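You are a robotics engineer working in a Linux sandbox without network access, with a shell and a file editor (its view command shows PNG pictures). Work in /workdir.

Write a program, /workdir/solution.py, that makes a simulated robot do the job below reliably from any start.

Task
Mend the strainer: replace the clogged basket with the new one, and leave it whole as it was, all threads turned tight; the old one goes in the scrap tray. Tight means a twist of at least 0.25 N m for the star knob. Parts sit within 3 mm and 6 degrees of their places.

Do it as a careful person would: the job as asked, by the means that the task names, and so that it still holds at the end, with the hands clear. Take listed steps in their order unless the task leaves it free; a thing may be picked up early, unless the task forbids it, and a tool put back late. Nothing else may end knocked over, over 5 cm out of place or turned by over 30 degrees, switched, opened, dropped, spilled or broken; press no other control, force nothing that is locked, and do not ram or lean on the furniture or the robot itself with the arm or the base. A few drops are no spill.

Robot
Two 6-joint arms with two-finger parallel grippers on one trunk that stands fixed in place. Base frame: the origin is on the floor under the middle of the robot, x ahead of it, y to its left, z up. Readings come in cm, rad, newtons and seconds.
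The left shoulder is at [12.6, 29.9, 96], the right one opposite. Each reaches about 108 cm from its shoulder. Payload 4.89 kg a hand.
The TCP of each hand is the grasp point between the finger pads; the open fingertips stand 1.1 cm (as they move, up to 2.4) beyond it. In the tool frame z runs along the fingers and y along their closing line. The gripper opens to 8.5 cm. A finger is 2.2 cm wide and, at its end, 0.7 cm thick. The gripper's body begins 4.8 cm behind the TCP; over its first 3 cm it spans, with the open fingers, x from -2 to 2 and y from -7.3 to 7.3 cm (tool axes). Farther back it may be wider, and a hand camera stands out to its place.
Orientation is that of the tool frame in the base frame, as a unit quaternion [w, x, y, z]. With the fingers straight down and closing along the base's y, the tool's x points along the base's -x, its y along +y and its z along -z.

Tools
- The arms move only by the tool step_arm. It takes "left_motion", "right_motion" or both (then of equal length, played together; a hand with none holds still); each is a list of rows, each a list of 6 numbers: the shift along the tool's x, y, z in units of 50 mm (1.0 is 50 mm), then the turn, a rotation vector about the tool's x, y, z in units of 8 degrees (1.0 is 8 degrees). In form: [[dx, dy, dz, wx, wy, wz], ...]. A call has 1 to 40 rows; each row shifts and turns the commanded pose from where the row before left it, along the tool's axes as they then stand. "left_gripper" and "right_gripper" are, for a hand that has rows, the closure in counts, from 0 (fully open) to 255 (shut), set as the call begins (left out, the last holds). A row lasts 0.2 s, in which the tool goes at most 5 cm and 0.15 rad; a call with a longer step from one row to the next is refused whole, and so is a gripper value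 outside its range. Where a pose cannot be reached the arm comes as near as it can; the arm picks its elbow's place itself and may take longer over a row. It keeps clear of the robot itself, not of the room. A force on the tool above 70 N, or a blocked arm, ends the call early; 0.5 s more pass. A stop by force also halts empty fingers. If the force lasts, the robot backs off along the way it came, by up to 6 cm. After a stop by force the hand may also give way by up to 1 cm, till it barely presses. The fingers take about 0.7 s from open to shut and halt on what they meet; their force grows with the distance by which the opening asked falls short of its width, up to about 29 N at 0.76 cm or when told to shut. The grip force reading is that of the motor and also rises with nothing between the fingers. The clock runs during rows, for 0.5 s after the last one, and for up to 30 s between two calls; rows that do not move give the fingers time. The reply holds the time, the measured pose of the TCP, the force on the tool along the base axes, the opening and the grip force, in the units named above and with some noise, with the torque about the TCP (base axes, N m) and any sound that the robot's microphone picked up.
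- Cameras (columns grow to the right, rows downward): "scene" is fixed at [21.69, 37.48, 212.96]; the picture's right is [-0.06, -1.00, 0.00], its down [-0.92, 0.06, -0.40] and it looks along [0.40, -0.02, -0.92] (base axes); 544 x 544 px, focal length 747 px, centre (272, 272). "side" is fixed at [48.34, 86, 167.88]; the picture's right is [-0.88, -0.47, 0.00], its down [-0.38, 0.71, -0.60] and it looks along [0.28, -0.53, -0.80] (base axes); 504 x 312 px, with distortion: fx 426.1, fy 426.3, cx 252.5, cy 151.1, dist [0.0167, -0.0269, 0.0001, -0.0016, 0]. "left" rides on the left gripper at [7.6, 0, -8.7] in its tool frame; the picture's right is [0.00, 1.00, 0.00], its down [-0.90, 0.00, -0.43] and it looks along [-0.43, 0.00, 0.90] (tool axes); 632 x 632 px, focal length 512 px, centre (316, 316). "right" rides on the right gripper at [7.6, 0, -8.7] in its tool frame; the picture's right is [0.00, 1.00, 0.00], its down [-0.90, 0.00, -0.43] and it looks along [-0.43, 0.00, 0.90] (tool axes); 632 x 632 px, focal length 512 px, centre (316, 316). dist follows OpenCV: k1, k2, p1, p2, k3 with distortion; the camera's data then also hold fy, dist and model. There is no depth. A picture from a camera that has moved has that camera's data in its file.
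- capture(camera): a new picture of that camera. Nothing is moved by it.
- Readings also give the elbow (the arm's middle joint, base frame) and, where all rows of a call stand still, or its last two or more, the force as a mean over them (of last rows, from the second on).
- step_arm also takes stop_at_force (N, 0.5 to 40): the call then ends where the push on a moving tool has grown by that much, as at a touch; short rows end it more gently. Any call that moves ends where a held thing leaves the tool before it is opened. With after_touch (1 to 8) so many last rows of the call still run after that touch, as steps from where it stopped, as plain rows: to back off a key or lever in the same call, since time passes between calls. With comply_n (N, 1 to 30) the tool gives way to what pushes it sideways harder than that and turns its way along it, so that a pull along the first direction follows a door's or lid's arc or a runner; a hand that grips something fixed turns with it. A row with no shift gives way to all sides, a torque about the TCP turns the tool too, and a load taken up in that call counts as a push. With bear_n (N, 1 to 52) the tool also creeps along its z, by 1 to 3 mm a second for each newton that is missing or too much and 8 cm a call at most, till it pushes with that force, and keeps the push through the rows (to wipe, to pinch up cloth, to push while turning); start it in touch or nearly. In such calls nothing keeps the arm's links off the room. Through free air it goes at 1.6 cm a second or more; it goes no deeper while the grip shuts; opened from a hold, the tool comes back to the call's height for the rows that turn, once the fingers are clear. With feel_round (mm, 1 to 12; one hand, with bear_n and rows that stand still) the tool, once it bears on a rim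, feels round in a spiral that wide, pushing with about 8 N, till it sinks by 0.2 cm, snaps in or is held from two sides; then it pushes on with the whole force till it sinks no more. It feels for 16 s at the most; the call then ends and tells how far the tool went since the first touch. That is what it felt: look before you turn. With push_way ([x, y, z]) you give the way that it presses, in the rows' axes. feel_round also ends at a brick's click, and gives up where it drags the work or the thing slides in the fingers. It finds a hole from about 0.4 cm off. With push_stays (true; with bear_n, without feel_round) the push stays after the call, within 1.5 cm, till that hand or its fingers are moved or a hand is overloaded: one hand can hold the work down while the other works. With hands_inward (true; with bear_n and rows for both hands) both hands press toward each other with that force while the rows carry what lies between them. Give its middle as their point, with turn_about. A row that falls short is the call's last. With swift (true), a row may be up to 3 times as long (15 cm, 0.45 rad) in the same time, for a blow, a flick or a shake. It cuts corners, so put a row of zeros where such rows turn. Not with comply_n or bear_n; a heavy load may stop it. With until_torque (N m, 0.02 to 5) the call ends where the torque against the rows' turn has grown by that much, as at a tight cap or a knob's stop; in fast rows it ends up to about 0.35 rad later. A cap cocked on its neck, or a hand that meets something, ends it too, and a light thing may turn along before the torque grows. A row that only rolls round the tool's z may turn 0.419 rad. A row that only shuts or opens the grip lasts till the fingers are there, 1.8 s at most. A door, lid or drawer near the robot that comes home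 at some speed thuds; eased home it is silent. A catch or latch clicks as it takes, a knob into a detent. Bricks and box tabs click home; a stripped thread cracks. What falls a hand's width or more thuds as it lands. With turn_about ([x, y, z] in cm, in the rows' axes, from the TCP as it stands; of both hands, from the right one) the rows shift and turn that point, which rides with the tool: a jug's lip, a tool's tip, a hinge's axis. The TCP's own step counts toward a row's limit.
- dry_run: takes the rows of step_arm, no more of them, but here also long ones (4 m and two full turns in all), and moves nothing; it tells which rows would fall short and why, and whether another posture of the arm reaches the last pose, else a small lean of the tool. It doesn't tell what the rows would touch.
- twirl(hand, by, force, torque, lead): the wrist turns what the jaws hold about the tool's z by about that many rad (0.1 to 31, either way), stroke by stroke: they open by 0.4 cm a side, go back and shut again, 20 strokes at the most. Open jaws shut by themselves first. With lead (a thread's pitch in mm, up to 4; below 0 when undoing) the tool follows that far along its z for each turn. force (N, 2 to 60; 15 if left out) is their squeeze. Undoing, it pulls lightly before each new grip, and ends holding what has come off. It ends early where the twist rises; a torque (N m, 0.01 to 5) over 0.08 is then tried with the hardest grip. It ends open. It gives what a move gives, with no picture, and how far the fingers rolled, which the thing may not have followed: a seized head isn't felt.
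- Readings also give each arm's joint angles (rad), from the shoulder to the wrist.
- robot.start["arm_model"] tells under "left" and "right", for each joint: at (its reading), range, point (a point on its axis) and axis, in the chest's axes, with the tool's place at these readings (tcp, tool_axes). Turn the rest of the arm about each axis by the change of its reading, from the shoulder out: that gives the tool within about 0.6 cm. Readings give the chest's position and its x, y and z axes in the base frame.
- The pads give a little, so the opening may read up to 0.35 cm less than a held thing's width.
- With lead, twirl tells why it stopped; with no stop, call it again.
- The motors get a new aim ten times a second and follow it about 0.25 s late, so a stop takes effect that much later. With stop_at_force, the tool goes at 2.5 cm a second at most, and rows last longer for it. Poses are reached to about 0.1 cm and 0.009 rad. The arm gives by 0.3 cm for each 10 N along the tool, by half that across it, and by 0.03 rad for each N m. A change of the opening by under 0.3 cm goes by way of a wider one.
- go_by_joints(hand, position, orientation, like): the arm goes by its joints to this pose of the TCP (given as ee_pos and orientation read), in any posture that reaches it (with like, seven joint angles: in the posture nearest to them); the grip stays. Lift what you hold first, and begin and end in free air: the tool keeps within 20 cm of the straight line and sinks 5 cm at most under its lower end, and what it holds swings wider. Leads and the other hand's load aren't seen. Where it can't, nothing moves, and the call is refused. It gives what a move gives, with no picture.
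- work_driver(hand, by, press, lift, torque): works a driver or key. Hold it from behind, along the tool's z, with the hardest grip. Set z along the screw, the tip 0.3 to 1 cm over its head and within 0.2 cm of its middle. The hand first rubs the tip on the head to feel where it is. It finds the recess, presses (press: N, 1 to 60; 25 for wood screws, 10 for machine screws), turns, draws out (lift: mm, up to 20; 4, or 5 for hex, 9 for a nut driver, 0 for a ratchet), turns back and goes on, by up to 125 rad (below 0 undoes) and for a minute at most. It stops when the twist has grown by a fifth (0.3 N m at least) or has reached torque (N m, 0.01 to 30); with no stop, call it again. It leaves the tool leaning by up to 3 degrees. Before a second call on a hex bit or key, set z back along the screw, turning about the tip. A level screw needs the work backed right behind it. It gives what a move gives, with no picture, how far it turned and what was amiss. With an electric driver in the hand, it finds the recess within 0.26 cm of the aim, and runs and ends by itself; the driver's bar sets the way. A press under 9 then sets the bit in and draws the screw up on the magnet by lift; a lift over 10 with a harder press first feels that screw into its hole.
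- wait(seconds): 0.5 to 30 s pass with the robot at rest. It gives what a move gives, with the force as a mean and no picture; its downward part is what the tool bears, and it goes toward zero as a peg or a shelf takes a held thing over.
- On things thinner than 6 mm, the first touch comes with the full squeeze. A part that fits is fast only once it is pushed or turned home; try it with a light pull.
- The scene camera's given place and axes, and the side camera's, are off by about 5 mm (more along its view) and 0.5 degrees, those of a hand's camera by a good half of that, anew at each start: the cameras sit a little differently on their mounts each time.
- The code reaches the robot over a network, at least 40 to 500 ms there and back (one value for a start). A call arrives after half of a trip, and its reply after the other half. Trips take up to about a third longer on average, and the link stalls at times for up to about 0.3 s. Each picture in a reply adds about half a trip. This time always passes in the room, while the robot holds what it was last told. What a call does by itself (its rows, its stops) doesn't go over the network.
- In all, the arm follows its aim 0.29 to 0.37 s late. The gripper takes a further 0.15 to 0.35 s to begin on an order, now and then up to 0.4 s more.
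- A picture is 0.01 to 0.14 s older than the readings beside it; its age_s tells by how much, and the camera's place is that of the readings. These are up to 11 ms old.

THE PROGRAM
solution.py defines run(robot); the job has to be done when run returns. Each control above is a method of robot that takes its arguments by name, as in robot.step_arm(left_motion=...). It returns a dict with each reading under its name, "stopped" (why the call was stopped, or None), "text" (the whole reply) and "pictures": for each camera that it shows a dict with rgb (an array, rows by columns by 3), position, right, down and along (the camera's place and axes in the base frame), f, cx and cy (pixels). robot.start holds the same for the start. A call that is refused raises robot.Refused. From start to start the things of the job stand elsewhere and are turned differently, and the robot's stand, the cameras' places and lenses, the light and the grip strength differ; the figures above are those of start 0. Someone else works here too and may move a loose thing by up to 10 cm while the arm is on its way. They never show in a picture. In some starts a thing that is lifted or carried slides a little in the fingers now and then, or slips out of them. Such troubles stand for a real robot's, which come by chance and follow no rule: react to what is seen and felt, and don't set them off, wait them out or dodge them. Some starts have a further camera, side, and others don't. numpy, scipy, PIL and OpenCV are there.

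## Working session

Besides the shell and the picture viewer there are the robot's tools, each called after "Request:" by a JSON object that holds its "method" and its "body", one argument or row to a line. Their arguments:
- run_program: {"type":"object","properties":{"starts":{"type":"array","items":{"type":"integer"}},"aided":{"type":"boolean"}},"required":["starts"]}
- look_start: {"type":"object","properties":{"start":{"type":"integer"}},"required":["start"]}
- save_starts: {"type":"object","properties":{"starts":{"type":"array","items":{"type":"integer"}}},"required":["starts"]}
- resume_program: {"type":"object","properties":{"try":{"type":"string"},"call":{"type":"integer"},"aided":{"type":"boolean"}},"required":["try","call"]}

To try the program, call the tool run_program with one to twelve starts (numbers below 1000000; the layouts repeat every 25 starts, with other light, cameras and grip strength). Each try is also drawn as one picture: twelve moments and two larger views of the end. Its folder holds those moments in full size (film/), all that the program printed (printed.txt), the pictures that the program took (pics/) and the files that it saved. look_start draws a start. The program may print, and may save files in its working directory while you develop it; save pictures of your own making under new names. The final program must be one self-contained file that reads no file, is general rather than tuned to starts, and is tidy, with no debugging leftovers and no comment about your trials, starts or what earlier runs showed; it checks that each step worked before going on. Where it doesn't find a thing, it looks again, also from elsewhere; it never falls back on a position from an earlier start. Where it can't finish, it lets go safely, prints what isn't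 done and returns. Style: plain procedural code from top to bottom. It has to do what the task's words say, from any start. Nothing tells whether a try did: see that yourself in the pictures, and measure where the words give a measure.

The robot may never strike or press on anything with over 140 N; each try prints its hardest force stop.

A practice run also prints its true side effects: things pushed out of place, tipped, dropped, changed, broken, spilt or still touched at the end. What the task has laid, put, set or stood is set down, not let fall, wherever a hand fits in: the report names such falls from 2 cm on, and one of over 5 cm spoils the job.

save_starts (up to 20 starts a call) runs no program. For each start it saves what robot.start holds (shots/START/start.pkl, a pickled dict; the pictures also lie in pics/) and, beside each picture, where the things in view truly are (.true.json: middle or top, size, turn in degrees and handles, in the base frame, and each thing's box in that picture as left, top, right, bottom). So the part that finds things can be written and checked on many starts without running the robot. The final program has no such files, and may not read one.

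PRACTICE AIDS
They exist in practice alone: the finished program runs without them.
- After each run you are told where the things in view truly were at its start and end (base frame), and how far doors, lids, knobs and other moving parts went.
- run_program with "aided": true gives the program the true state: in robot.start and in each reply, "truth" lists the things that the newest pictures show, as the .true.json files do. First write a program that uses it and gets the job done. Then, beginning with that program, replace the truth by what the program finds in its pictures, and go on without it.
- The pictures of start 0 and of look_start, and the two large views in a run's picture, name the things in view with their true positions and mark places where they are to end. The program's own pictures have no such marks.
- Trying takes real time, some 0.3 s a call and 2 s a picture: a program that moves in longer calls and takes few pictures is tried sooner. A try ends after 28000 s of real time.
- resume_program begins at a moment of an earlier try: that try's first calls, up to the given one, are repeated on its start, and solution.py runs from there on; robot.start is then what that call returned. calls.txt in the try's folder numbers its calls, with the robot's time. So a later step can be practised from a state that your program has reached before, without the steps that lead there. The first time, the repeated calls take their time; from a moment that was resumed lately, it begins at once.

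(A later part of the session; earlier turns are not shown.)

```bash
cd /workdir/dev; cat part1.py
```

```text
"""Mends the strainer: knob off, lid off, clogged basket into the scrap tray, new basket in, lid on, knob tight.

Lengths are in cm and angles in degrees. A pose is a pair (position, axes). A part's position is the middle of
its foot, and its z axis points to its top. Parts are found by fitting their outlines to the edges in a picture.
RuntimeError marks a setback, after which the step is tried anew; LookupError marks a step that can't be done.
"""
import cv2
import numpy as np
from scipy import ndimage
from scipy.spatial.transform import Rotation

UP = np.array([0.0, 0.0, 1.0])
LEVEL = np.eye(3)

# Outlines of the turned shapes, as (radius, height).
BASKET = [(0.9, 0), (2.71, 0), (2.71, 5.7), (2.71, 6.88), (2.44, 6.9), (2.44, 0.3), (0.9, 0.3)]
OUTLINE = {
    "knob": [(0.4, 0), (0.95, 0), (0.95, 1.6), (2.0, 1.6), (2.0, 2.7), (1.84, 2.9), (0, 2.9), (0, 1.5), (0.4, 1.5)],
    "lid": [(3.0, 0), (3.4, 0), (3.4, 0.62), (4.2, 0.62), (4.2, 1.23), (3.5, 1.23), (3.5, 2.9), (3.1, 3.3),
            (1.6, 3.3), (1.6, 4.7), (1.5, 4.8), (0.45, 4.8), (0.45, 2.9), (3.0, 2.9)],
    "old basket": BASKET,
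    "new basket": BASKET,
    "housing": [(0, 0.8), (3.8, 0.8), (3.8, 5.35), (4.2, 5.35), (4.2, 6.3), (3.6, 6.3), (3.6, 5.4), (3.0, 5.4),
                (3.0, 1.3), (0.4, 1.3), (0.4, 11.5), (0.3, 11.65), (0, 11.65)],
    "pipe": [(0.94, 3.3), (1.41, 3.3), (1.41, 6.7), (2.45, 6.7), (2.45, 7.5), (0.94, 7.5)],
}
PLATE = (6.18, 5.18, 0.7)
BOLT = (5.0, 4.0, 0.82, 0.74)
PIPE_HEIGHT = 3.27
STUD_TOP = 11.65
TRAY = (8.5, 6.5, 4.0, 0.4)

# seat: the height of a part's foot in the housing. rests: the leans of its axis at which it can lie on the bench.
# tips_up: the leans from which it comes upright by itself. grips, the usual one first: the width between the pads,
# the height on the part that they aim at, and a height that the fingertips stay above.
BASKET_FACTS = dict(seat=1.3, rests=(0, 90, 180), tips_up=(12,), grips=[
    dict(width=5.4, hold=6.2, stop=5.15), dict(width=5.4, hold=5.0), dict(width=5.4, hold=1.9),
    dict(width=6.9, hold=3.45, endwise=True)])
PART = {
    "knob": dict(seat=10.5, rests=(0, 54, 90, 180), tips_up=(), grips=[
        dict(width=4.35, hold=2.15, stop=0.75), dict(width=1.9, hold=0.1)]),
    "lid": dict(seat=5.7, rests=(0, 136.5, 180), tips_up=(20, 35, 50), grips=[
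        dict(width=3.2, hold=4.05, stop=3.35), dict(width=7.0, hold=2.55), dict(width=6.8, hold=0.3)]),
    "old basket": BASKET_FACTS,
    "new basket": BASKET_FACTS,
}
LID_ROOF = 2.9
PITCH = 1.25
TIGHT = 0.5
GOOD_FIT = 0.42

BENCH_GUESS = 74.0
LONGEST_STRETCH = 80.5
CELL = 0.25
GRID = np.stack(np.meshgrid(np.arange(20, 145, CELL), np.arange(-100, 105, CELL), indexing="ij"), -1)
SECTIONS = {}


# ---------------------------------------------------------------- geometry

def turn(vector):
    return Rotation.from_rotvec(np.radians(vector)).as_matrix()


def turn_vector(axes):
    return np.degrees(Rotation.from_matrix(axes).as_rotvec())


def angle_between(a, b):
    return np.degrees(np.arccos(np.clip(np.dot(a, b), -1, 1)))


def compose(outer, inner):
    return outer[0] + outer[1] @ inner[0], outer[1] @ inner[1]


def inverse(pose):
    return -pose[1].T @ pose[0], pose[1].T


def raised(pose, height):
    return pose[0] + height * UP, pose[1]


def backed(pose, distance):
    return pose[0] - distance * pose[1][:, 2], pose[1]


def apart(a, b):
    return np.hypot(a[0] - b[0], a[1] - b[1])


def lattice(*ranges):
    return np.stack(np.meshgrid(*ranges, indexing="ij"), -1).reshape(-1, len(ranges)).astype(float)


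def span(half, step):
    return step * np.arange(-round(half / step), round(half / step) + 1)


def middle(name, pose):
    return pose[0] + pose[1][:, 2] * max(z for _, z in OUTLINE[name]) / 2


def lean(pose):
    return angle_between(pose[1][:, 2], UP)


def extent(name, pose):
    """The heights of a part's lowest and highest points."""
    r, z = np.transpose(OUTLINE[name])
    along, across = z * pose[1][2, 2], r * np.hypot(*pose[1][:2, 2])
    return pose[0][2] + (along - across).min(), pose[0][2] + (along + across).max()


def resting(name, axes, spot):
    """The pose of a part that is turned like this and rests with its middle over the spot."""
    pose = np.zeros(3), axes
    return np.array(spot) - [*middle(name, pose)[:2], extent(name, pose)[0]], axes


# ---------------------------------------------------------------- shapes

def lobes(angle):
    return 1 + 0.077 * np.cos(7 * angle)


def ring(centre, radius, spacing, lobed=False):
    angle = np.linspace(0, 2 * np.pi, max(10, int(2 * np.pi * radius / spacing)), endpoint=False) + [[0], [0.001]]
    r = radius * lobes(angle) if lobed else radius
    points = centre + np.stack([r * np.cos(angle), r * np.sin(angle), 0 * angle], -1)
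    return points[0], points[1] - points[0]


def line(start, end, spacing):
    way = np.subtract(end, start)
    n = max(1, int(np.linalg.norm(way) / spacing))
    return start + np.outer((np.arange(n) + 0.5) / n, way), np.tile(way, (n, 1))


def shape_edges(name, eye, spacing):
    """Curves (points, tangents) along a shape's corners and, as seen from the eye, along its sides."""
    curves = []
    outline = OUTLINE[name]
    for (r, z), (next_r, next_z) in zip(outline, outline[1:] + outline[:1]):
        lobed = name == "knob" and r > 1.5
        if r > 0:
            curves.append(ring(z * UP, r, spacing, lobed))
        if r == next_r and next_z > z + 0.4 and 0 < r < np.hypot(*eye[:2]) and not lobed:
            for angle in np.arctan2(eye[1], eye[0]) + np.arccos(r / np.hypot(*eye[:2])) * np.array([-1, 1]):
                side = r * np.array([np.cos(angle), np.sin(angle), 0])
                curves.append(line(side + z * UP, side + next_z * UP, spacing))
    if name == "housing":
        for s in (-1, 1):
            curves.append(line(np.multiply(PLATE, (s, -1, 1)), np.multiply(PLATE, (s, 1, 1)), spacing))
            curves += [ring(np.multiply(BOLT[:3], (s, t, 1)), BOLT[3], spacing / 2) for t in (-1, 1)]
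            origin, axes = PIPE_HEIGHT * UP, turn([0, 90 * s, 0])
            curves += [(origin + p @ axes.T, t @ axes.T) for p, t in shape_edges("pipe", (eye - origin) @ axes, spacing)]
    return curves


def in_outline(name, radius, height):
    if name not in SECTIONS:
        section = np.zeros((650, 250), np.uint8)
        cv2.fillPoly(section, [np.int32(np.round(np.array(OUTLINE[name]) * 50) + (0, 5))], 1)
        SECTIONS[name] = cv2.erode(section, np.ones((3, 3), np.uint8)) > 0
    return SECTIONS[name][np.clip(height * 50 + 5.5, 0, 649).astype(int), np.minimum(radius * 50 + 0.5, 249).astype(int)]


def in_shape(name, points):
    x, y, z = np.moveaxis(points, -1, 0)
    radius = np.hypot(x, y)
    if name == "knob":
        radius = np.where(z > 1.55, radius / lobes(np.arctan2(y, x)), radius)
    solid = in_outline(name, radius, z)
    if name == "housing":
        solid |= (abs(x) < PLATE[0]) & (abs(y) < PLATE[1]) & (z < PLATE[2] - 0.02)
        solid |= in_outline("pipe", np.hypot(y, z - PIPE_HEIGHT), abs(x))
    return solid


def fingertip(opening):
    """How far the fingers reach beyond the TCP."""
    return np.interp(opening, [0, 3.1, 4.3, 5.3, 6.8, 8.5], [2.4, 2.37, 2.23, 2.06, 1.7, 1.1])


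# ---------------------------------------------------------------- pictures

def project(pic, points):
    d = (points - pic["position"]) @ pic["axes"]
    return d[..., :2] / np.maximum(d[..., 2:], 0.5) * pic["f"] + (pic["cx"] - 0.5, pic["cy"] - 0.5)


def sample(image, uv):
    flat = uv.reshape(-1, 2).astype(np.float32)
    padded = np.concatenate([flat, np.zeros((1000 - len(flat) % 1000, 2), np.float32)]).reshape(-1, 1000, 2)
    values = cv2.remap(image, padded, None, cv2.INTER_LINEAR)
    return values.reshape((-1,) + image.shape[2:])[:len(flat)].reshape(uv.shape[:-1] + image.shape[2:])


def prepare(raw):
    return dict(raw, position=np.array(raw["position"], float),
                axes=np.column_stack([raw["right"], raw["down"], raw["along"]]))


def remounted(pic, error):
    return dict(pic, position=pic["position"] + pic["axes"] @ error[:3], axes=pic["axes"] @ turn(error[3:]))


def add_edges(pic, tool, opening):
    """Adds to a hand camera's picture where the fingers leave it clear, and the way that its edges run."""
    clear = np.zeros(pic["rgb"].shape[:2], np.uint8)
    clear[3:-3, 3:-3] = 1
    tip = fingertip(opening)
    for half, across, along in ((1.2, (-0.1, 1.0), (-4.2, 0.1)), (1.2, (0.3, 1.6), (-4.2, -1.5)), (2, (0.2, 3.2), (-7.5, -3.9))):
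        box = lattice((-half, half), opening / 2 + np.array(across), tip + np.array(along))
        for side in (-1, 1):
            corners = project(pic, tool[0] + (box * (1, side, 1)) @ tool[1].T)
            cv2.fillConvexPoly(clear, cv2.convexHull(np.int32(corners)), 0)
    tone = np.log(cv2.GaussianBlur(pic["rgb"].astype(np.float32), (0, 0), 0.9) + 25)
    slope = (cv2.Sobel(tone, cv2.CV_32F, 1, 0) + 1j * cv2.Sobel(tone, cv2.CV_32F, 0, 1)) / 8
    doubled = (slope ** 2).mean(2)
    doubled *= clear / (abs(doubled) + 0.02 ** 2)
    field = np.float32(np.dstack([doubled.real, doubled.imag]))
    return dict(pic, clear=np.float32(clear), tone=tone, field=cv2.GaussianBlur(field, (0, 0), 2.0))


def add_colours(pic):
    """Adds the lightness and a mask for the colour of each kind of thing, all measured against the bench's wood."""
    rgb = cv2.GaussianBlur(pic["rgb"].astype(np.float32), (0, 0), 0.8) + 4
    channels = np.log([rgb[..., 0] / rgb[..., 1], rgb[..., 1] / rgb[..., 2], rgb.mean(2)])
    wood_tone = np.array([0.25, 0.39, 4.8])
    for tolerance in (0.15, 0.05, 0.05, 0.05):
        wood = (abs(channels[:2] - wood_tone[:2, None, None]) < tolerance).all(0) & (channels[2] > 4)
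        if wood.sum() > 500:
            wood_tone = np.median(channels[:, wood], axis=1)
    red, yellow, light = channels - wood_tone[:, None, None]
    grey = np.clip(-yellow / 0.12, 0, 1) * (red > -0.35) * (red < 0.1)
    brown = (yellow > 0) & (red > -0.08) & (red < 0.65)
    return dict(pic, light=light, mask={
        "wood": (abs(red) < 0.09) & (yellow > -0.09) & (yellow < 0.15) & (light > -0.8),
        "card": (grey == 1) & (light > -0.3),
        "tray": red > 0.7,
        "housing": (red < -0.33) & (yellow > -0.3),
        "knob": (grey == 1) * np.clip(-light / 0.6, 0.25, 1),
        "lid": (grey == 1) * np.clip(1.6 + light, 0.25, 1),
        "new basket": grey,
        "old basket": brown * np.clip(-light / 0.8, 0.25, 1)})


def top_view(pic, image, height):
    return sample(np.float32(image), project(pic, np.dstack([GRID, np.full(GRID.shape[:2], height)])))


def on_grid(plan, points):
    index = np.round((np.asarray(points)[..., :2] - GRID[0, 0]) / CELL).astype(int)
    return plan[np.clip(index[..., 0], 0, plan.shape[0] - 1), np.clip(index[..., 1], 0, plan.shape[1] - 1)]


def distances_from(point):
    return np.hypot(GRID[..., 0] - point[0], GRID[..., 1] - point[1])


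def ring_mean(plan, inner, outer):
    radius = np.hypot(*np.meshgrid(span(outer, CELL), span(outer, CELL)))
    kernel = np.float32((radius >= inner) & (radius <= outer))
    return cv2.filter2D(np.float32(plan), -1, kernel / kernel.sum())


def peaks(score, least, count, spacing=7):
    found = []
    while len(found) < count and score.max() > least:
        found.append(GRID[np.unravel_index(score.argmax(), score.shape)])
        score = score * (distances_from(found[-1]) > spacing)
    return found


def room_in(mask):
    return ndimage.distance_transform_edt(mask) * CELL


def hull(mask):
    if not mask.any():
        return mask
    return cv2.fillConvexPoly(np.uint8(mask), cv2.convexHull(cv2.findNonZero(np.uint8(mask))), 1) > 0


def largest(mask):
    labels, _ = ndimage.label(mask)
    return mask & (labels == np.bincount(labels.ravel(), mask.ravel()).argmax())


# ---------------------------------------------------------------- fitting shapes to pictures

def visible_edges(pic, name, pose, spacing, others):
    """The edge points and tangents, in the part's own frame, that neither it, the others nor the fingers hide."""
    curves = shape_edges(name, (pic["position"] - pose[0]) @ pose[1], spacing)
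    points, tangents = (np.concatenate(c) for c in zip(*curves))
    world = pose[0] + points @ pose[1].T
    keep = np.arange(len(world)) if pic["clear"] is None else np.flatnonzero(sample(pic["clear"], project(pic, world)) > 0.5)
    steps = np.float32(np.r_[np.arange(0.06, 7, 0.13), np.arange(7, 13, 0.4)])[:, None]
    for other, (p, R) in [(name, pose)] + [(n, q) for n, q in others.items() if n != name and apart(q[0], pose[0]) < 13]:
        start = np.float32((world[keep] - p) @ R)
        ray = np.float32((pic["position"] - p) @ R) - start
        ray /= np.linalg.norm(ray, axis=1, keepdims=True)
        keep = keep[~in_shape(other, start[:, None] + steps * ray[:, None]).any(1)]
    return points[keep], tangents[keep] / np.linalg.norm(tangents[keep], axis=1, keepdims=True)


def edges_in_picture(pic, pose, points, tangents):
    uv = project(pic, pose[0] + points @ pose[1].T)
    along = project(pic, pose[0] + (points + 0.01 * tangents) @ pose[1].T) - uv
    return uv, along[:, ::-1] * (1, -1) / (np.linalg.norm(along, axis=1, keepdims=True) + 1e-9)


def best_shift(pic, name, pose, shifts, others):
    """The score and the pose at that one of the shifts where most edges lie along the part's."""
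    points, tangents = visible_edges(pic, name, pose, 0.35, others)
    nx, ny = edges_in_picture(pic, pose, points, tangents)[1].T
    field = sample(pic["field"], project(pic, pose[0] + points @ pose[1].T + shifts[:, None]))
    scores = (field[..., 0] @ (nx ** 2 - ny ** 2) + field[..., 1] @ (2 * nx * ny)) / (len(points) + 30)
    return scores.max(), (pose[0] + shifts[scores.argmax()], pose[1])


def match_edges(pic, name, pose, reach, others):
    """For each edge point of the part, the picture's edge within so many pixels, and how distinct that is."""
    points, tangents = visible_edges(pic, name, pose, 0.2, others)
    uv, normals = edges_in_picture(pic, pose, points, tangents)
    steps = span(reach + 1.5, 0.5)
    across, along = uv[:, None] + steps[:, None] * normals[:, None], (normals[:, ::-1] * (1, -1))[:, None]
    tone = sum(sample(pic["tone"], across + k * along) for k in (-2, -1, 0, 1, 2)) / 5
    slope = np.linalg.norm(tone[:, 2:] - tone[:, :-2], axis=-1) / np.sqrt(3)
    before, here, after = slope[:, :-2], slope[:, 1:-1], slope[:, 2:]
    is_edge = (here > before) & (here >= after)
    offsets = is_edge * (steps[2:-2] + 0.25 * (before - after) / np.minimum(before - 2 * here + after, -1e-9))
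    strength = is_edge * here ** 2 / (here ** 2 + 0.015 ** 2)
    best = np.arange(len(uv)), (strength * np.sqrt(here) * np.exp(-(steps[2:-2] / reach) ** 2)).argmax(1)
    return points, uv + offsets[best][:, None] * normals, normals, strength[best]


def refine(pics, name, pose, spread, others, frame=LEVEL, seen=None):
    """Fits a pose to the edges in the pictures; returns the fit's quality, the pose and the cameras' error.

    spread tells how far the part may be shifted (3) and turned (3) in the frame, and spun on its axis (1).
    Six more let the camera sit off on its mount. seen may give the pose at which each picture shows the part.
    """
    spread = np.array(spread, float)
    free = np.flatnonzero(spread)
    centre = middle(name, pose)

    def state(x):
        T = frame @ turn(x[3:6]) @ frame.T
        moved = centre + T @ (pose[0] - centre) + frame @ x[:3], T @ pose[1] @ turn(x[6] * UP)
        return moved, [remounted(pic, x[7:]) for pic in pics] if len(x) > 7 else pics

    def errors(x):
        (p, R), views = state(x)
        return np.concatenate([((project(pic, p + points @ R.T) - targets) * normals).sum(1)
                               for pic, (points, targets, normals, _) in zip(views, matches)])

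    x = np.zeros(len(spread))
    for reach in (5, 4, 3, 2.5, 2):
        moved, views = state(x)
        first = seen is not None and not x.any()
        matches = [match_edges(pic, name, seen[i] if first else moved, reach, others) for i, pic in enumerate(views)]
        strength = np.concatenate([match[3] for match in matches])
        for scale in (20, 10, 5, 2.5, 1.5) if first else (0.3 * reach,) * 3:
            error = errors(x)
            slopes = np.column_stack([100 * (errors(x + 0.01 * spread * (np.arange(len(x)) == i)) - error) for i in free])
            weight = 0.2 * strength / (1 + (error / scale) ** 2)
            x[free] -= spread[free] * np.linalg.solve(slopes.T @ (weight[:, None] * slopes) + np.eye(len(free)),
                                                      slopes.T @ (weight * error) + x[free] / spread[free])
    return (strength * np.exp(-(errors(x) / 1.2) ** 2)).sum() / (len(strength) + 15), state(x)[0], x[7:]


def plausibility(pic, name, pose, others):
    """1 if most of the part is in view and the picture has its colour there, less as far as that isn't so."""
    points, _ = visible_edges(pic, name, pose, 0.35, others)
    whole, _ = visible_edges(dict(pic, clear=None), name, pose, 0.35, {})
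    uv = project(pic, 0.25 * middle(name, pose) + 0.75 * (pose[0] + points @ pose[1].T))
    clear = sample(pic["clear"], uv)
    colour = sample(np.float32(pic["mask"][name] > 0.2), uv) @ clear / (clear.sum() + 1)
    return min(1, colour / 0.55) * min(1, len(points) / len(whole) / 0.55)


def fit(pic, name, guesses, shifts, spread, others, frame=LEVEL, count=3):
    """Tries all guesses at all shifts and refines the best few; returns the best quality and its pose."""
    rough = sorted((best_shift(pic, name, guess, shifts, others) for guess in guesses), key=lambda r: -r[0])
    fits = [refine([pic], name, pose, spread, others, frame)[:2] for _, pose in rough[:count]]
    if name in PART:
        fits = [(quality * plausibility(pic, name, pose, others), pose) for quality, pose in fits]
    return max(fits, key=lambda r: r[0])


def spins(name, pose, step=6.5):
    return [(pose[0], pose[1] @ turn(spin * UP)) for spin in (np.arange(0, 51, step) if name == "knob" else [0])]


def fit_near(pic, name, pose, reach, heights, others):
    guesses = [raised(guess, height) for guess in spins(name, pose) for height in heights]
    shifts = lattice(span(reach, 0.13), span(reach, 0.13), [0])
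    return fit(pic, name, guesses, shifts, (0.5, 0.5, 0.2, 2, 2, 5, 5 * (name == "knob")), others)


def fit_held(pic, name, tool, grip, others):
    """The pads keep a part centred between them, but it may slide along them and swing about their closing line."""
    pads = np.array([0, 0, 1.3])
    swung = [compose((pads, turn([0, swing, 0])), (grip[0] - pads, grip[1])) for swing in span(15, 5)]
    guesses = [guess for pose in swung for guess in spins(name, compose(tool, pose))]
    shifts = lattice(span(1.0, 0.08), span(0.1, 0.1), 0.4 + span(1.1, 0.1)) @ tool[1].T
    return fit(pic, name, guesses, shifts, (0.3, 0.1, 0.3, 1, 4, 1, 5 * (name == "knob")), others, tool[1], 4)


def attitudes(leans, step):
    return [turn(yaw * UP) @ turn([0, tilt, 0]) for tilt in leans
            for yaw in np.linspace(0, 360, 1 + int(360 / step * np.sin(np.radians(tilt))), endpoint=False)]


def fit_around(pic, name, poses, others):
    guesses = [guess for pose in poses for guess in spins(name, pose, 13)]
    shifts = lattice(span(2.5, 0.25), span(2.5, 0.25), [0])
    return fit(pic, name, guesses, shifts, (0.5, 0.5, 0.7, 5, 5, 6, 7 * (name == "knob")), others, count=8)
```

```bash
cd /workdir/dev; sed -n 1,430p part2.py
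```

```text
# ---------------------------------------------------------------- the arm

def tool_axes(yaw, tilt=0):
    """The fingers point down, tilted towards the yaw; they close level and across it."""
    return turn(yaw * UP) @ turn([0, 180 - tilt, 0])


def tool_pose(job):
    reply, hand = job["reply"], job["hand"]
    return np.array(reply[hand + "_ee_pos"]), Rotation.from_quat(np.roll(reply[hand + "_orientation"], -1)).as_matrix()


def opening(job):
    return job["reply"][job["hand"] + "_opening"]


def shoulder(job, hand=None):
    return np.add(job["reply"]["chest position"], job["robot"].start["arm_model"][hand or job["hand"]]["point"][0])


def heading(job, point):
    """The yaw of the arm's plane when the wrist, which lies 13.3 cm beside that plane, is over the point."""
    base = shoulder(job)
    aside = np.sign(base[1]) * np.arcsin(13.3 / max(apart(point, base), 14))
    return np.degrees(np.arctan2(point[1] - base[1], point[0] - base[0]) + aside)


def wrist_joints(job, pose):
    """The last three joints of the arm, from the tool to the forearm's end."""
    last = backed(pose, 24.2)[0]
    across = turn(heading(job, last) * UP)[:, 1]
    link = np.cross(pose[1][:, 2], across)
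    before = last - 10 * link / np.linalg.norm(link)
    return np.array([last, before, before + 13.3 * np.sign(shoulder(job)[1]) * across])


def in_reach(job, pose):
    return 32 < np.linalg.norm(wrist_joints(job, pose)[2] - shoulder(job)) < LONGEST_STRETCH


def drawn_in(job, pose):
    """The pose, brought towards the shoulder until the arm reaches it."""
    inward = -turn(heading(job, pose[0]) * UP)[:, 0]
    nearer = [(pose[0] + distance * inward, pose[1]) for distance in np.arange(0, 25, 0.5)]
    return next((p for p in nearer if in_reach(job, p)), pose)


def clearance(job, pose, width, heights):
    """How far the fingers, the hand, its camera and the wrist stay above the things on the bench."""
    tip, half = fingertip(width), width / 2
    fingers = np.vstack([lattice((-1.1, 1.1), (half, half + 0.8), [tip]), lattice((-1.3, 1.3), [half + 1.8], [tip - 3]),
                         lattice((-2, 2), (0, half + 3.1), (-4.8, -7.8))])
    body = np.vstack([ring(z * UP, 4.5, 2.5)[0] for z in (-9, -14, -19)] + [lattice((6.5, 10), (-3, 0, 3), (-11, -7.3))])
    points = pose[0] + np.vstack([fingers, fingers * (1, -1, 1), body]) @ pose[1].T
    wrist = (wrist_joints(job, pose)[:, None] + lattice(span(5, 5), span(5, 5), [-6])).reshape(-1, 3)
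    points = np.vstack([points, wrist])
    return (points[:, 2] - on_grid(heights, points)).min()


def usable(job, pose, width, heights):
    return in_reach(job, pose) and clearance(job, pose, width, heights) > 0.1


def rows_between(job, start, end, step):
    """Rows of step_arm along a straight line. The yaw goes the way round that the wrist's range allows."""
    yaws, rests = [], []
    for p, R in (start, end):
        ahead = heading(job, p)
        yaws.append(ahead + (np.degrees(np.arctan2(-R[0, 1], R[1, 1])) - ahead + 180) % 360 - 180)
        rests.append(turn(-yaws[-1] * UP) @ R)
    swing, tip = yaws[1] - yaws[0], turn_vector(rests[1] @ rests[0].T)
    n = 1 + int(max(np.linalg.norm(end[0] - start[0]) / step, np.hypot(swing, np.linalg.norm(tip)) / 7))
    axes = [turn((yaws[0] + k / n * swing) * UP) @ turn(k / n * tip) @ rests[0] for k in range(n + 1)]
    return [np.r_[a.T @ (end[0] - start[0]) / n / 5, turn_vector(a.T @ b) / 8].tolist() for a, b in zip(axes, axes[1:])]


def take_reply(job, reply):
    job["reply"] = reply
    stopped = reply["stopped"] or ""
    if stopped:
        job["aim"] = tool_pose(job)
    if job["held"] and ("left the tool" in stopped or opening(job) < job["width"] - 0.8):
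        trace("slip", job["held"], tool_pose(job)[0], opening(job), stopped)
        job["poses"][job["held"]] = compose(tool_pose(job), job["grip"])
        job["held"], job["dropped"] = None, True
        raise RuntimeError("it slipped out of the fingers")
    return stopped


def move(job, *poses, step=3.0, width=None, **options):
    """Moves through the poses and comes to rest. Tells whether a touch, if one is felt for, ended the move."""
    rows, hand = [], job["hand"]
    for pose in poses:
        rows += rows_between(job, job["aim"], pose, step) + [[0.0] * 6] * 2
        job["aim"] = pose
    if width is not None:
        options[hand + "_gripper"] = int(np.interp(width, [0, 4.58, 7.24, 8.5], [255, 120, 40, 0]))
    rows = rows or [[0.0] * 6]
    for first in range(0, len(rows), 40):
        stopped = take_reply(job, job["robot"].step_arm(**{hand + "_motion": rows[first:first + 40]}, **options))
        if "as much as was asked" in stopped:
            return True
        if stopped:
            raise RuntimeError(stopped)
    return False


def settle(job, pose, tolerance):
    """Works off the play in the joints, until the measured pose is the wanted one."""
    for _ in range(6):
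        p, R = tool_pose(job)
        shift, twist = pose[0] - p, turn_vector(pose[1] @ R.T)
        if apart(pose[0], p) < tolerance and abs(shift[2]) < 0.12 and np.linalg.norm(twist) < 0.5:
            return
        job["aim"] = pose[0] - 0.8 * shift, turn(-0.8 * twist) @ pose[1]
        move(job, pose, step=1.0)


def travel_height(job, axes):
    """The height of the TCP at which the hand, or what it holds, passes over everything on the bench."""
    if not job["held"]:
        return job["bench"] + 18
    low = extent(job["held"], compose((np.zeros(3), axes), job["grip"]))[0]
    return job["bench"] + STUD_TOP + 1.1 - min(low, -3)


def travel(job, pose, width=None):
    """Goes to the pose: straight if it is close by, else up, across and down."""
    start = job["aim"]
    way = []
    if apart(start[0], pose[0]) > 2.5 or np.linalg.norm(turn_vector(start[1].T @ pose[1])) > 12:
        height = max(travel_height(job, start[1]), travel_height(job, pose[1]))
        way = [drawn_in(job, raised(end, height - end[0][2])) for end in (start, pose) if end[0][2] < height - 0.3]
    move(job, *way, pose, step=2.0 if job["held"] else 3.0, width=width)


def go_to_rest(job):
    travel(job, (shoulder(job) + (36, 0, 14), tool_axes(0)))


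def use_hand(job, hand):
    job["hand"] = hand
    job["aim"] = tool_pose(job)


def hand_picture(job):
    raw = job["robot"].capture(camera=job["hand"])["pictures"][job["hand"]]
    return add_edges(add_colours(remounted(prepare(raw), job["mount"])), tool_pose(job), opening(job))


def look_at(job, point, distance, swing=0, least_tilt=0, width=None):
    """Points the fingers at the point from so far away, as upright as the arm can, and takes a picture."""
    heights = height_map(job)
    for tilt in range(least_tilt, 65, 5):
        for yaw in heading(job, point) + swing + np.array([0, 25, -25, 50, -50]):
            pose = backed((np.array(point), tool_axes(yaw, tilt)), distance)
            if usable(job, pose, 8.5, heights):
                travel(job, pose, width)
                return hand_picture(job)
    raise RuntimeError("the hand can't get to look there")


# ---------------------------------------------------------------- the bench

def overview(job, camera):
    return add_colours(prepare(job["robot"].capture(camera=camera)["pictures"][camera]))


def fixed_cameras(job):
    return [camera for camera in ("scene", "side") if camera in job["robot"].start["pictures"]]


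def housing_spots(pic, bench):
    """Green patches with bare wood all round; the drawings on the card have none."""
    green = ring_mean(top_view(pic, pic["mask"]["housing"], bench + 2.5), 3.5, 6.5)
    return peaks(green * ring_mean(top_view(pic, pic["mask"]["wood"], bench + 1), 10.5, 13), 0.1, 3)


def map_bench(job, pic, spot):
    """Notes the bench's extent, its bare wood, and the height of the card that stands on it."""
    wood = ndimage.binary_opening(top_view(pic, pic["mask"]["wood"], job["bench"]) > 0.5, iterations=2)
    wood = ndimage.binary_closing(wood, iterations=2)
    labels, _ = ndimage.label(wood)
    wood &= labels == np.bincount(labels.ravel(), (wood & (distances_from(spot) < 18)).ravel()).argmax()
    bench = hull(wood)
    white = ndimage.binary_closing((top_view(pic, pic["mask"]["card"], job["bench"]) > 0.5) & bench, iterations=4)
    core = hull(largest(room_in(ndimage.binary_fill_holes(white)) > 4))
    card = hull((room_in(~core) < np.where(bench, 5, 16)) & ~wood & core.any()) & ~wood
    job.update(wood=wood, area=bench & ~card, card=card * np.minimum(4 + 2.2 * room_in(~wood), 28))


def tray_in(job, pic):
    """The tray's pose and whether all of it is in view, or None."""
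    views = [job["area"] & (top_view(pic, pic["mask"]["tray"], job["bench"] + z) > 0.5) for z in (0, TRAY[2])]
    red = np.all([hull(largest(ndimage.binary_closing(ndimage.binary_opening(view), iterations=2))) for view in views], 0)
    if red.sum() * CELL ** 2 < 25:
        return None
    centre, size, yaw = cv2.minAreaRect(np.float32(GRID[red]))
    whole = abs(max(size) - 2 * TRAY[0]) < 2 and abs(min(size) - 2 * TRAY[1]) < 2
    return (np.array([*centre, job["bench"] + TRAY[3]]), turn((yaw + 90 * (size[1] > size[0])) * UP)), whole


def over_tray(job, points, margin):
    local = (np.asarray(points)[..., :2] - job["tray"][0][:2]) @ job["tray"][1][:2, :2]
    return (abs(local) < np.add(TRAY[:2], margin)).all(-1)


def height_map(job, without=None):
    """The height of the known things over each cell of the grid."""
    bench = job["bench"]
    heights = bench + job["card"]
    if job["tray"] is not None:
        heights = np.maximum(heights, bench + TRAY[2] * (over_tray(job, GRID, 0.8) & ~over_tray(job, GRID, -1.2)))
        heights = np.maximum(heights, bench + TRAY[3] * over_tray(job, GRID, 0))
    for name, pose in job["poses"].items():
        if name == "housing":
            x, y = np.moveaxis(abs((GRID - pose[0][:2]) @ pose[1][:2, :2]), -1, 0)
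            for covered, height in (((x < 6.5) & (y < 5.5), 0.8), ((x < 8) & (y < 2.9), 5.75), (np.hypot(x, y) < 4.6, 6.3)):
                heights = np.maximum(heights, bench + height * covered)
        elif name not in (without, job["held"]):
            radius = max(r for r, _ in OUTLINE[name]) + 0.5 + 1.8 * abs(np.sin(np.radians(lean(pose))))
            heights = np.maximum(heights, extent(name, pose)[1] * (distances_from(middle(name, pose)) < radius))
    return heights


def free_spots(job):
    """Roomy spots of bare bench in easy reach and near the housing, best first."""
    free = job["wood"] & (height_map(job) < job["bench"] + 0.1)
    for spot in job["taken"]:
        free &= distances_from(spot) > 4
    room = room_in(free)
    reach = distances_from(shoulder(job))
    score = 200 + 4 * np.minimum(room, 11) - distances_from(job["poses"]["housing"][0]) - 2 * np.maximum(reach - 76, 0)
    return [np.array([*spot, job["bench"]]) for spot in peaks(score * (room > 6) * (reach > 50) * (reach < 86), 0, 12)]


def stray_spots(job, pic, name):
    """Where a fixed camera shows something that isn't bare bench or a known thing, the most likely spot first."""
    first = job["overviews"].setdefault(tuple(pic["position"]), pic)
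    odd = top_view(pic, ~pic["mask"]["wood"] | (abs(pic["light"] - first["light"]) > 0.3), job["bench"]) > 0.5
    heights = height_map(job, name) - job["bench"]
    slant = (pic["position"][:2] - GRID) / (pic["position"][2] - job["bench"])
    hidden = np.any([on_grid(heights, GRID + z * slant) > z + 0.1 for z in range(14)], 0)
    odd &= room_in(job["area"] & ~hidden) > 1.5
    score = ring_mean(odd, 0, 2.6) * (1 - ring_mean(odd, 5.5, 7.5))
    if name in job["poses"]:
        score *= 0.5 + 0.5 * np.exp(-distances_from(job["poses"][name][0]) / 20)
    return [np.array([*(spot + PART[name]["grips"][0]["hold"] * on_grid(slant, spot)), job["bench"]]) for spot in peaks(score, 0.15, 4)]


def sweep_spots(job, near):
    """Spots from which the hand's camera covers the bench in reach, nearest first."""
    spots = lattice(np.arange(40, 120, 14), np.arange(-90, 100, 14), [job["bench"]])
    spots = [spot for spot in spots[on_grid(job["area"], spots)] if 40 < apart(spot, shoulder(job)) < 105]
    return sorted(spots, key=lambda spot: apart(spot, near))


# ---------------------------------------------------------------- finding things

def seat(job, name):
    return raised(job["poses"]["housing"], PART[name]["seat"])


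def assembled(job, pose):
    job["bench"] = pose[0][2]
    job["poses"] = {"housing": pose}
    job["poses"].update({name: seat(job, name) for name in ("old basket", "lid", "knob")})


def measure_housing(job, spot):
    """Finds the housing near the spot and views it from five sides, which also calibrates the hand's camera."""
    pic = look_at(job, [*spot, job["bench"] + 13], 14)
    guesses = [(np.array([*spot, job["bench"] + height]), turn(yaw * UP)) for yaw in range(0, 180, 6) for height in span(2, 2)]
    cover = {name: (np.array([*spot, job["bench"] + PART[name]["seat"]]), LEVEL) for name in ("lid", "knob")}
    quality, pose = fit(pic, "housing", guesses, lattice(span(4.5, 0.3), span(4.5, 0.3), [0]), (1, 1, 1.5, 0, 0, 0, 4), cover, count=6)
    if quality < GOOD_FIT - 0.1:
        return False
    assembled(job, pose)
    pics, seen = [], []
    for swing, tilt, distance in ((None, 0, 0), (80, 0, 9), (0, 30, 9), (-80, 0, 9), (0, 0, 7)):
        if swing is not None:
            pic = look_at(job, pose[0] + 13 * UP, distance, swing, tilt)
        quality, shown = fit(pic, "housing", [raised(pose, height) for height in span(0.8, 0.4)],
                             lattice(span(1.6, 0.13), span(1.6, 0.13), [0]), (0.5, 0.5, 0.5, 1, 1, 1, 0), job["poses"])
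        if quality > GOOD_FIT:
            pics.append(pic)
            seen.append(shown)
    if len(pics) < 4:
        return False
    quality, pose, mount = refine(pics, "housing", pose, (1, 1, 1, 0, 0, 0, 3) + (0.4,) * 3 + (0.5,) * 3, job["poses"], seen=seen)
    trace("calib", len(pics), quality, pose[0], mount)
    if quality < GOOD_FIT:
        return False
    job["mount"] = job["mount"] + mount
    assembled(job, pose)
    return True


def survey(job):
    """Clears the cameras' view, maps the bench, chooses the arm nearer to the housing and measures the housing."""
    for hand in ("left", "right"):
        use_hand(job, hand)
        go_to_rest(job)
    for camera in fixed_cameras(job) * 2:
        pic = overview(job, camera)
        for spot in housing_spots(pic, job["bench"]):
            use_hand(job, min(("left", "right"), key=lambda hand: apart(spot, shoulder(job, hand))))
            map_bench(job, pic, spot)
            if measure_housing(job, spot):
                job["tray"] = (tray_in(job, pic) or [None])[0]
                job["overviews"][tuple(pic["position"])] = pic
                for stray in stray_spots(job, pic, "new basket")[:1]:
                    job["poses"]["new basket"] = stray, LEVEL
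                return
            go_to_rest(job)
    raise LookupError("the housing wasn't found")


def places_to_look(job, name, near):
    """Where it was last; what the fixed cameras show; the last place from two more sides; all over the bench."""
    last = [] if near is None else [np.array([near[0], near[1], job["bench"]])]
    yield from ((spot, 0) for spot in last)
    for camera in fixed_cameras(job):
        go_to_rest(job)
        pic = overview(job, camera)
        spots = [tray[0] for tray, _ in filter(None, [tray_in(job, pic)])] if name == "tray" else stray_spots(job, pic, name)
        yield from ((spot, 0) for spot in spots)
    yield from ((spot, swing) for spot in last for swing in (80, -80))
    if job["tray"] is not None:
        yield job["tray"][0], 0
    yield from ((spot, 0) for spot in sweep_spots(job, job["poses"]["housing"][0] if near is None else near))


def look_widely(job, spot, swing):
    """A picture from high up, with the spot well clear of its edge."""
    return look_at(job, spot - 5 * turn((heading(job, spot) + swing) * UP)[:, 0], 26, swing, width=8.5)


def find_tray(job):
    for spot, swing in places_to_look(job, "tray", job["tray"] and job["tray"][0]):
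        for _ in range(3):
            try:
                found = tray_in(job, look_widely(job, spot, swing))
            except RuntimeError:
                break
            if found is None:
                break
            job["tray"], spot = found[0], found[0][0]
            if found[1]:
                return
    raise LookupError("the scrap tray wasn't found")


def follow_housing(job, pic, reach, swing=0):
    """The housing stands loose: notes where the picture shows it, and tells whether it does."""
    old = job["poses"]["housing"]
    guesses = [(old[0], turn(yaw * UP) @ old[1]) for yaw in span(swing, 6)]
    step = 0.1 if reach < 2 else 0.25
    shifts = lattice(span(reach, step), span(reach, step), [0])
    quality, new = fit(pic, "housing", guesses, shifts, (0.3, 0.3, 0, 0, 0, 0, 3), job["poses"])
    trace("housing", quality, new[0] - old[0])
    if quality > GOOD_FIT:
        inside = [name for name, pose in job["poses"].items() if on_stud(job, pose) and name != job["held"]]
        job["poses"].update({name: compose(new, compose(inverse(old), job["poses"][name])) for name in inside})
    return quality > GOOD_FIT


def find_housing(job):
    for swing in (0, 80, -80):
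        pic = look_widely(job, job["poses"]["housing"][0], swing)
        if follow_housing(job, pic, 1) or follow_housing(job, pic, 12, 42):
            return
    raise LookupError("the housing is no longer to be seen")


def on_stud(job, pose):
    return apart(pose[0], job["poses"]["housing"][0]) < 1.5 and lean(pose) < 35


def recognise(job, pic, name, guess):
    """The part's pose if the picture shows it near the guess, else None."""
    on_bench = abs(extent(name, guess)[0] - job["bench"]) < 0.2
    quality, pose = fit_near(pic, name, guess, *((3.5, [0]) if on_bench else (1.2, span(0.8, 0.4))), job["poses"])
    trace("near", name, quality, pose[0], lean(pose), pic=pic, show=(name, pose))
    if quality < GOOD_FIT:
        return None
    if on_stud(job, pose):
        follow_housing(job, pic, 1)
    job["poses"][name] = pose
    return pose


def look_closely(job, name, guess):
    """From the side, a basket looks the same either way round, so a lying one is viewed from one of its ends."""
    top, axis = np.array([*middle(name, guess)[:2], extent(name, guess)[1]]), guess[1][:, 2]
    if "basket" not in name or abs(lean(guess) - 90) > 30:
        return recognise(job, look_at(job, top, 9, width=7.2), name, guess)
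    swing = (np.degrees(np.arctan2(axis[1], axis[0])) - heading(job, top) + 90) % 180 - 90
    pic = look_at(job, top, 9, swing, 20, width=7.2)
    flipped = 2 * middle(name, guess) - guess[0], guess[1] @ turn([0, 180, 0])
    fits = [fit_near(pic, name, pose, 1.5, span(0.4, 0.4), job["poses"]) for pose in (guess, flipped)]
    trace("ends", [q for q, _ in fits])
    return recognise(job, pic, name, max(fits, key=lambda f: f[0])[1])


def on_another(job, name, spot):
    loose = [(n, pose) for n, pose in job["poses"].items() if n not in (name, "housing") and not on_stud(job, pose)]
    return any(apart(spot, middle(n, pose)) < (4.2 if n == "lid" else 2.5) for n, pose in loose)


def patches(job, pic, name):
    """The middles of patches that have the part's colour and aren't another loose part."""
    behind = GRID + (GRID - pic["position"][:2]) * 2.5 / (pic["position"][2] - job["bench"] - 2.5)
    plan = top_view(pic, pic["mask"][name] * pic["clear"], job["bench"] + 2.5) * on_grid(room_in(job["area"]) > 1.5, behind)
    score = (ring_mean(plan, 0, 2.2) + ring_mean(plan, 0, 4) - 1.5 * ring_mean(plan, 5.5, 6.5)) * job["area"]
    return [np.array([*spot, job["bench"] + 2.5]) for spot in peaks(score, 0.35, 6, 4.5) if not on_another(job, name, spot)][:3]


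def sightings(job, pic, name):
    """Poses at which the picture may show the part: on the stud, resting on the bench, or propped on something."""
    def candidates():
        yield fit_near(pic, name, seat(job, name), 1.2, np.arange(0, 1.3 if name == "knob" else 3.5, 0.4), job["poses"])
        spots = patches(job, pic, name)
        for spot in spots:
            yield fit_around(pic, name, [resting(name, axes, spot - 2.5 * UP) for axes in attitudes(PART[name]["rests"], 12)], job["poses"])
        for spot in spots:
            ray = (pic["position"] - spot) / (pic["position"][2] - spot[2])
            for height in (0.5, 3.5, 6.5, 9.5):
```

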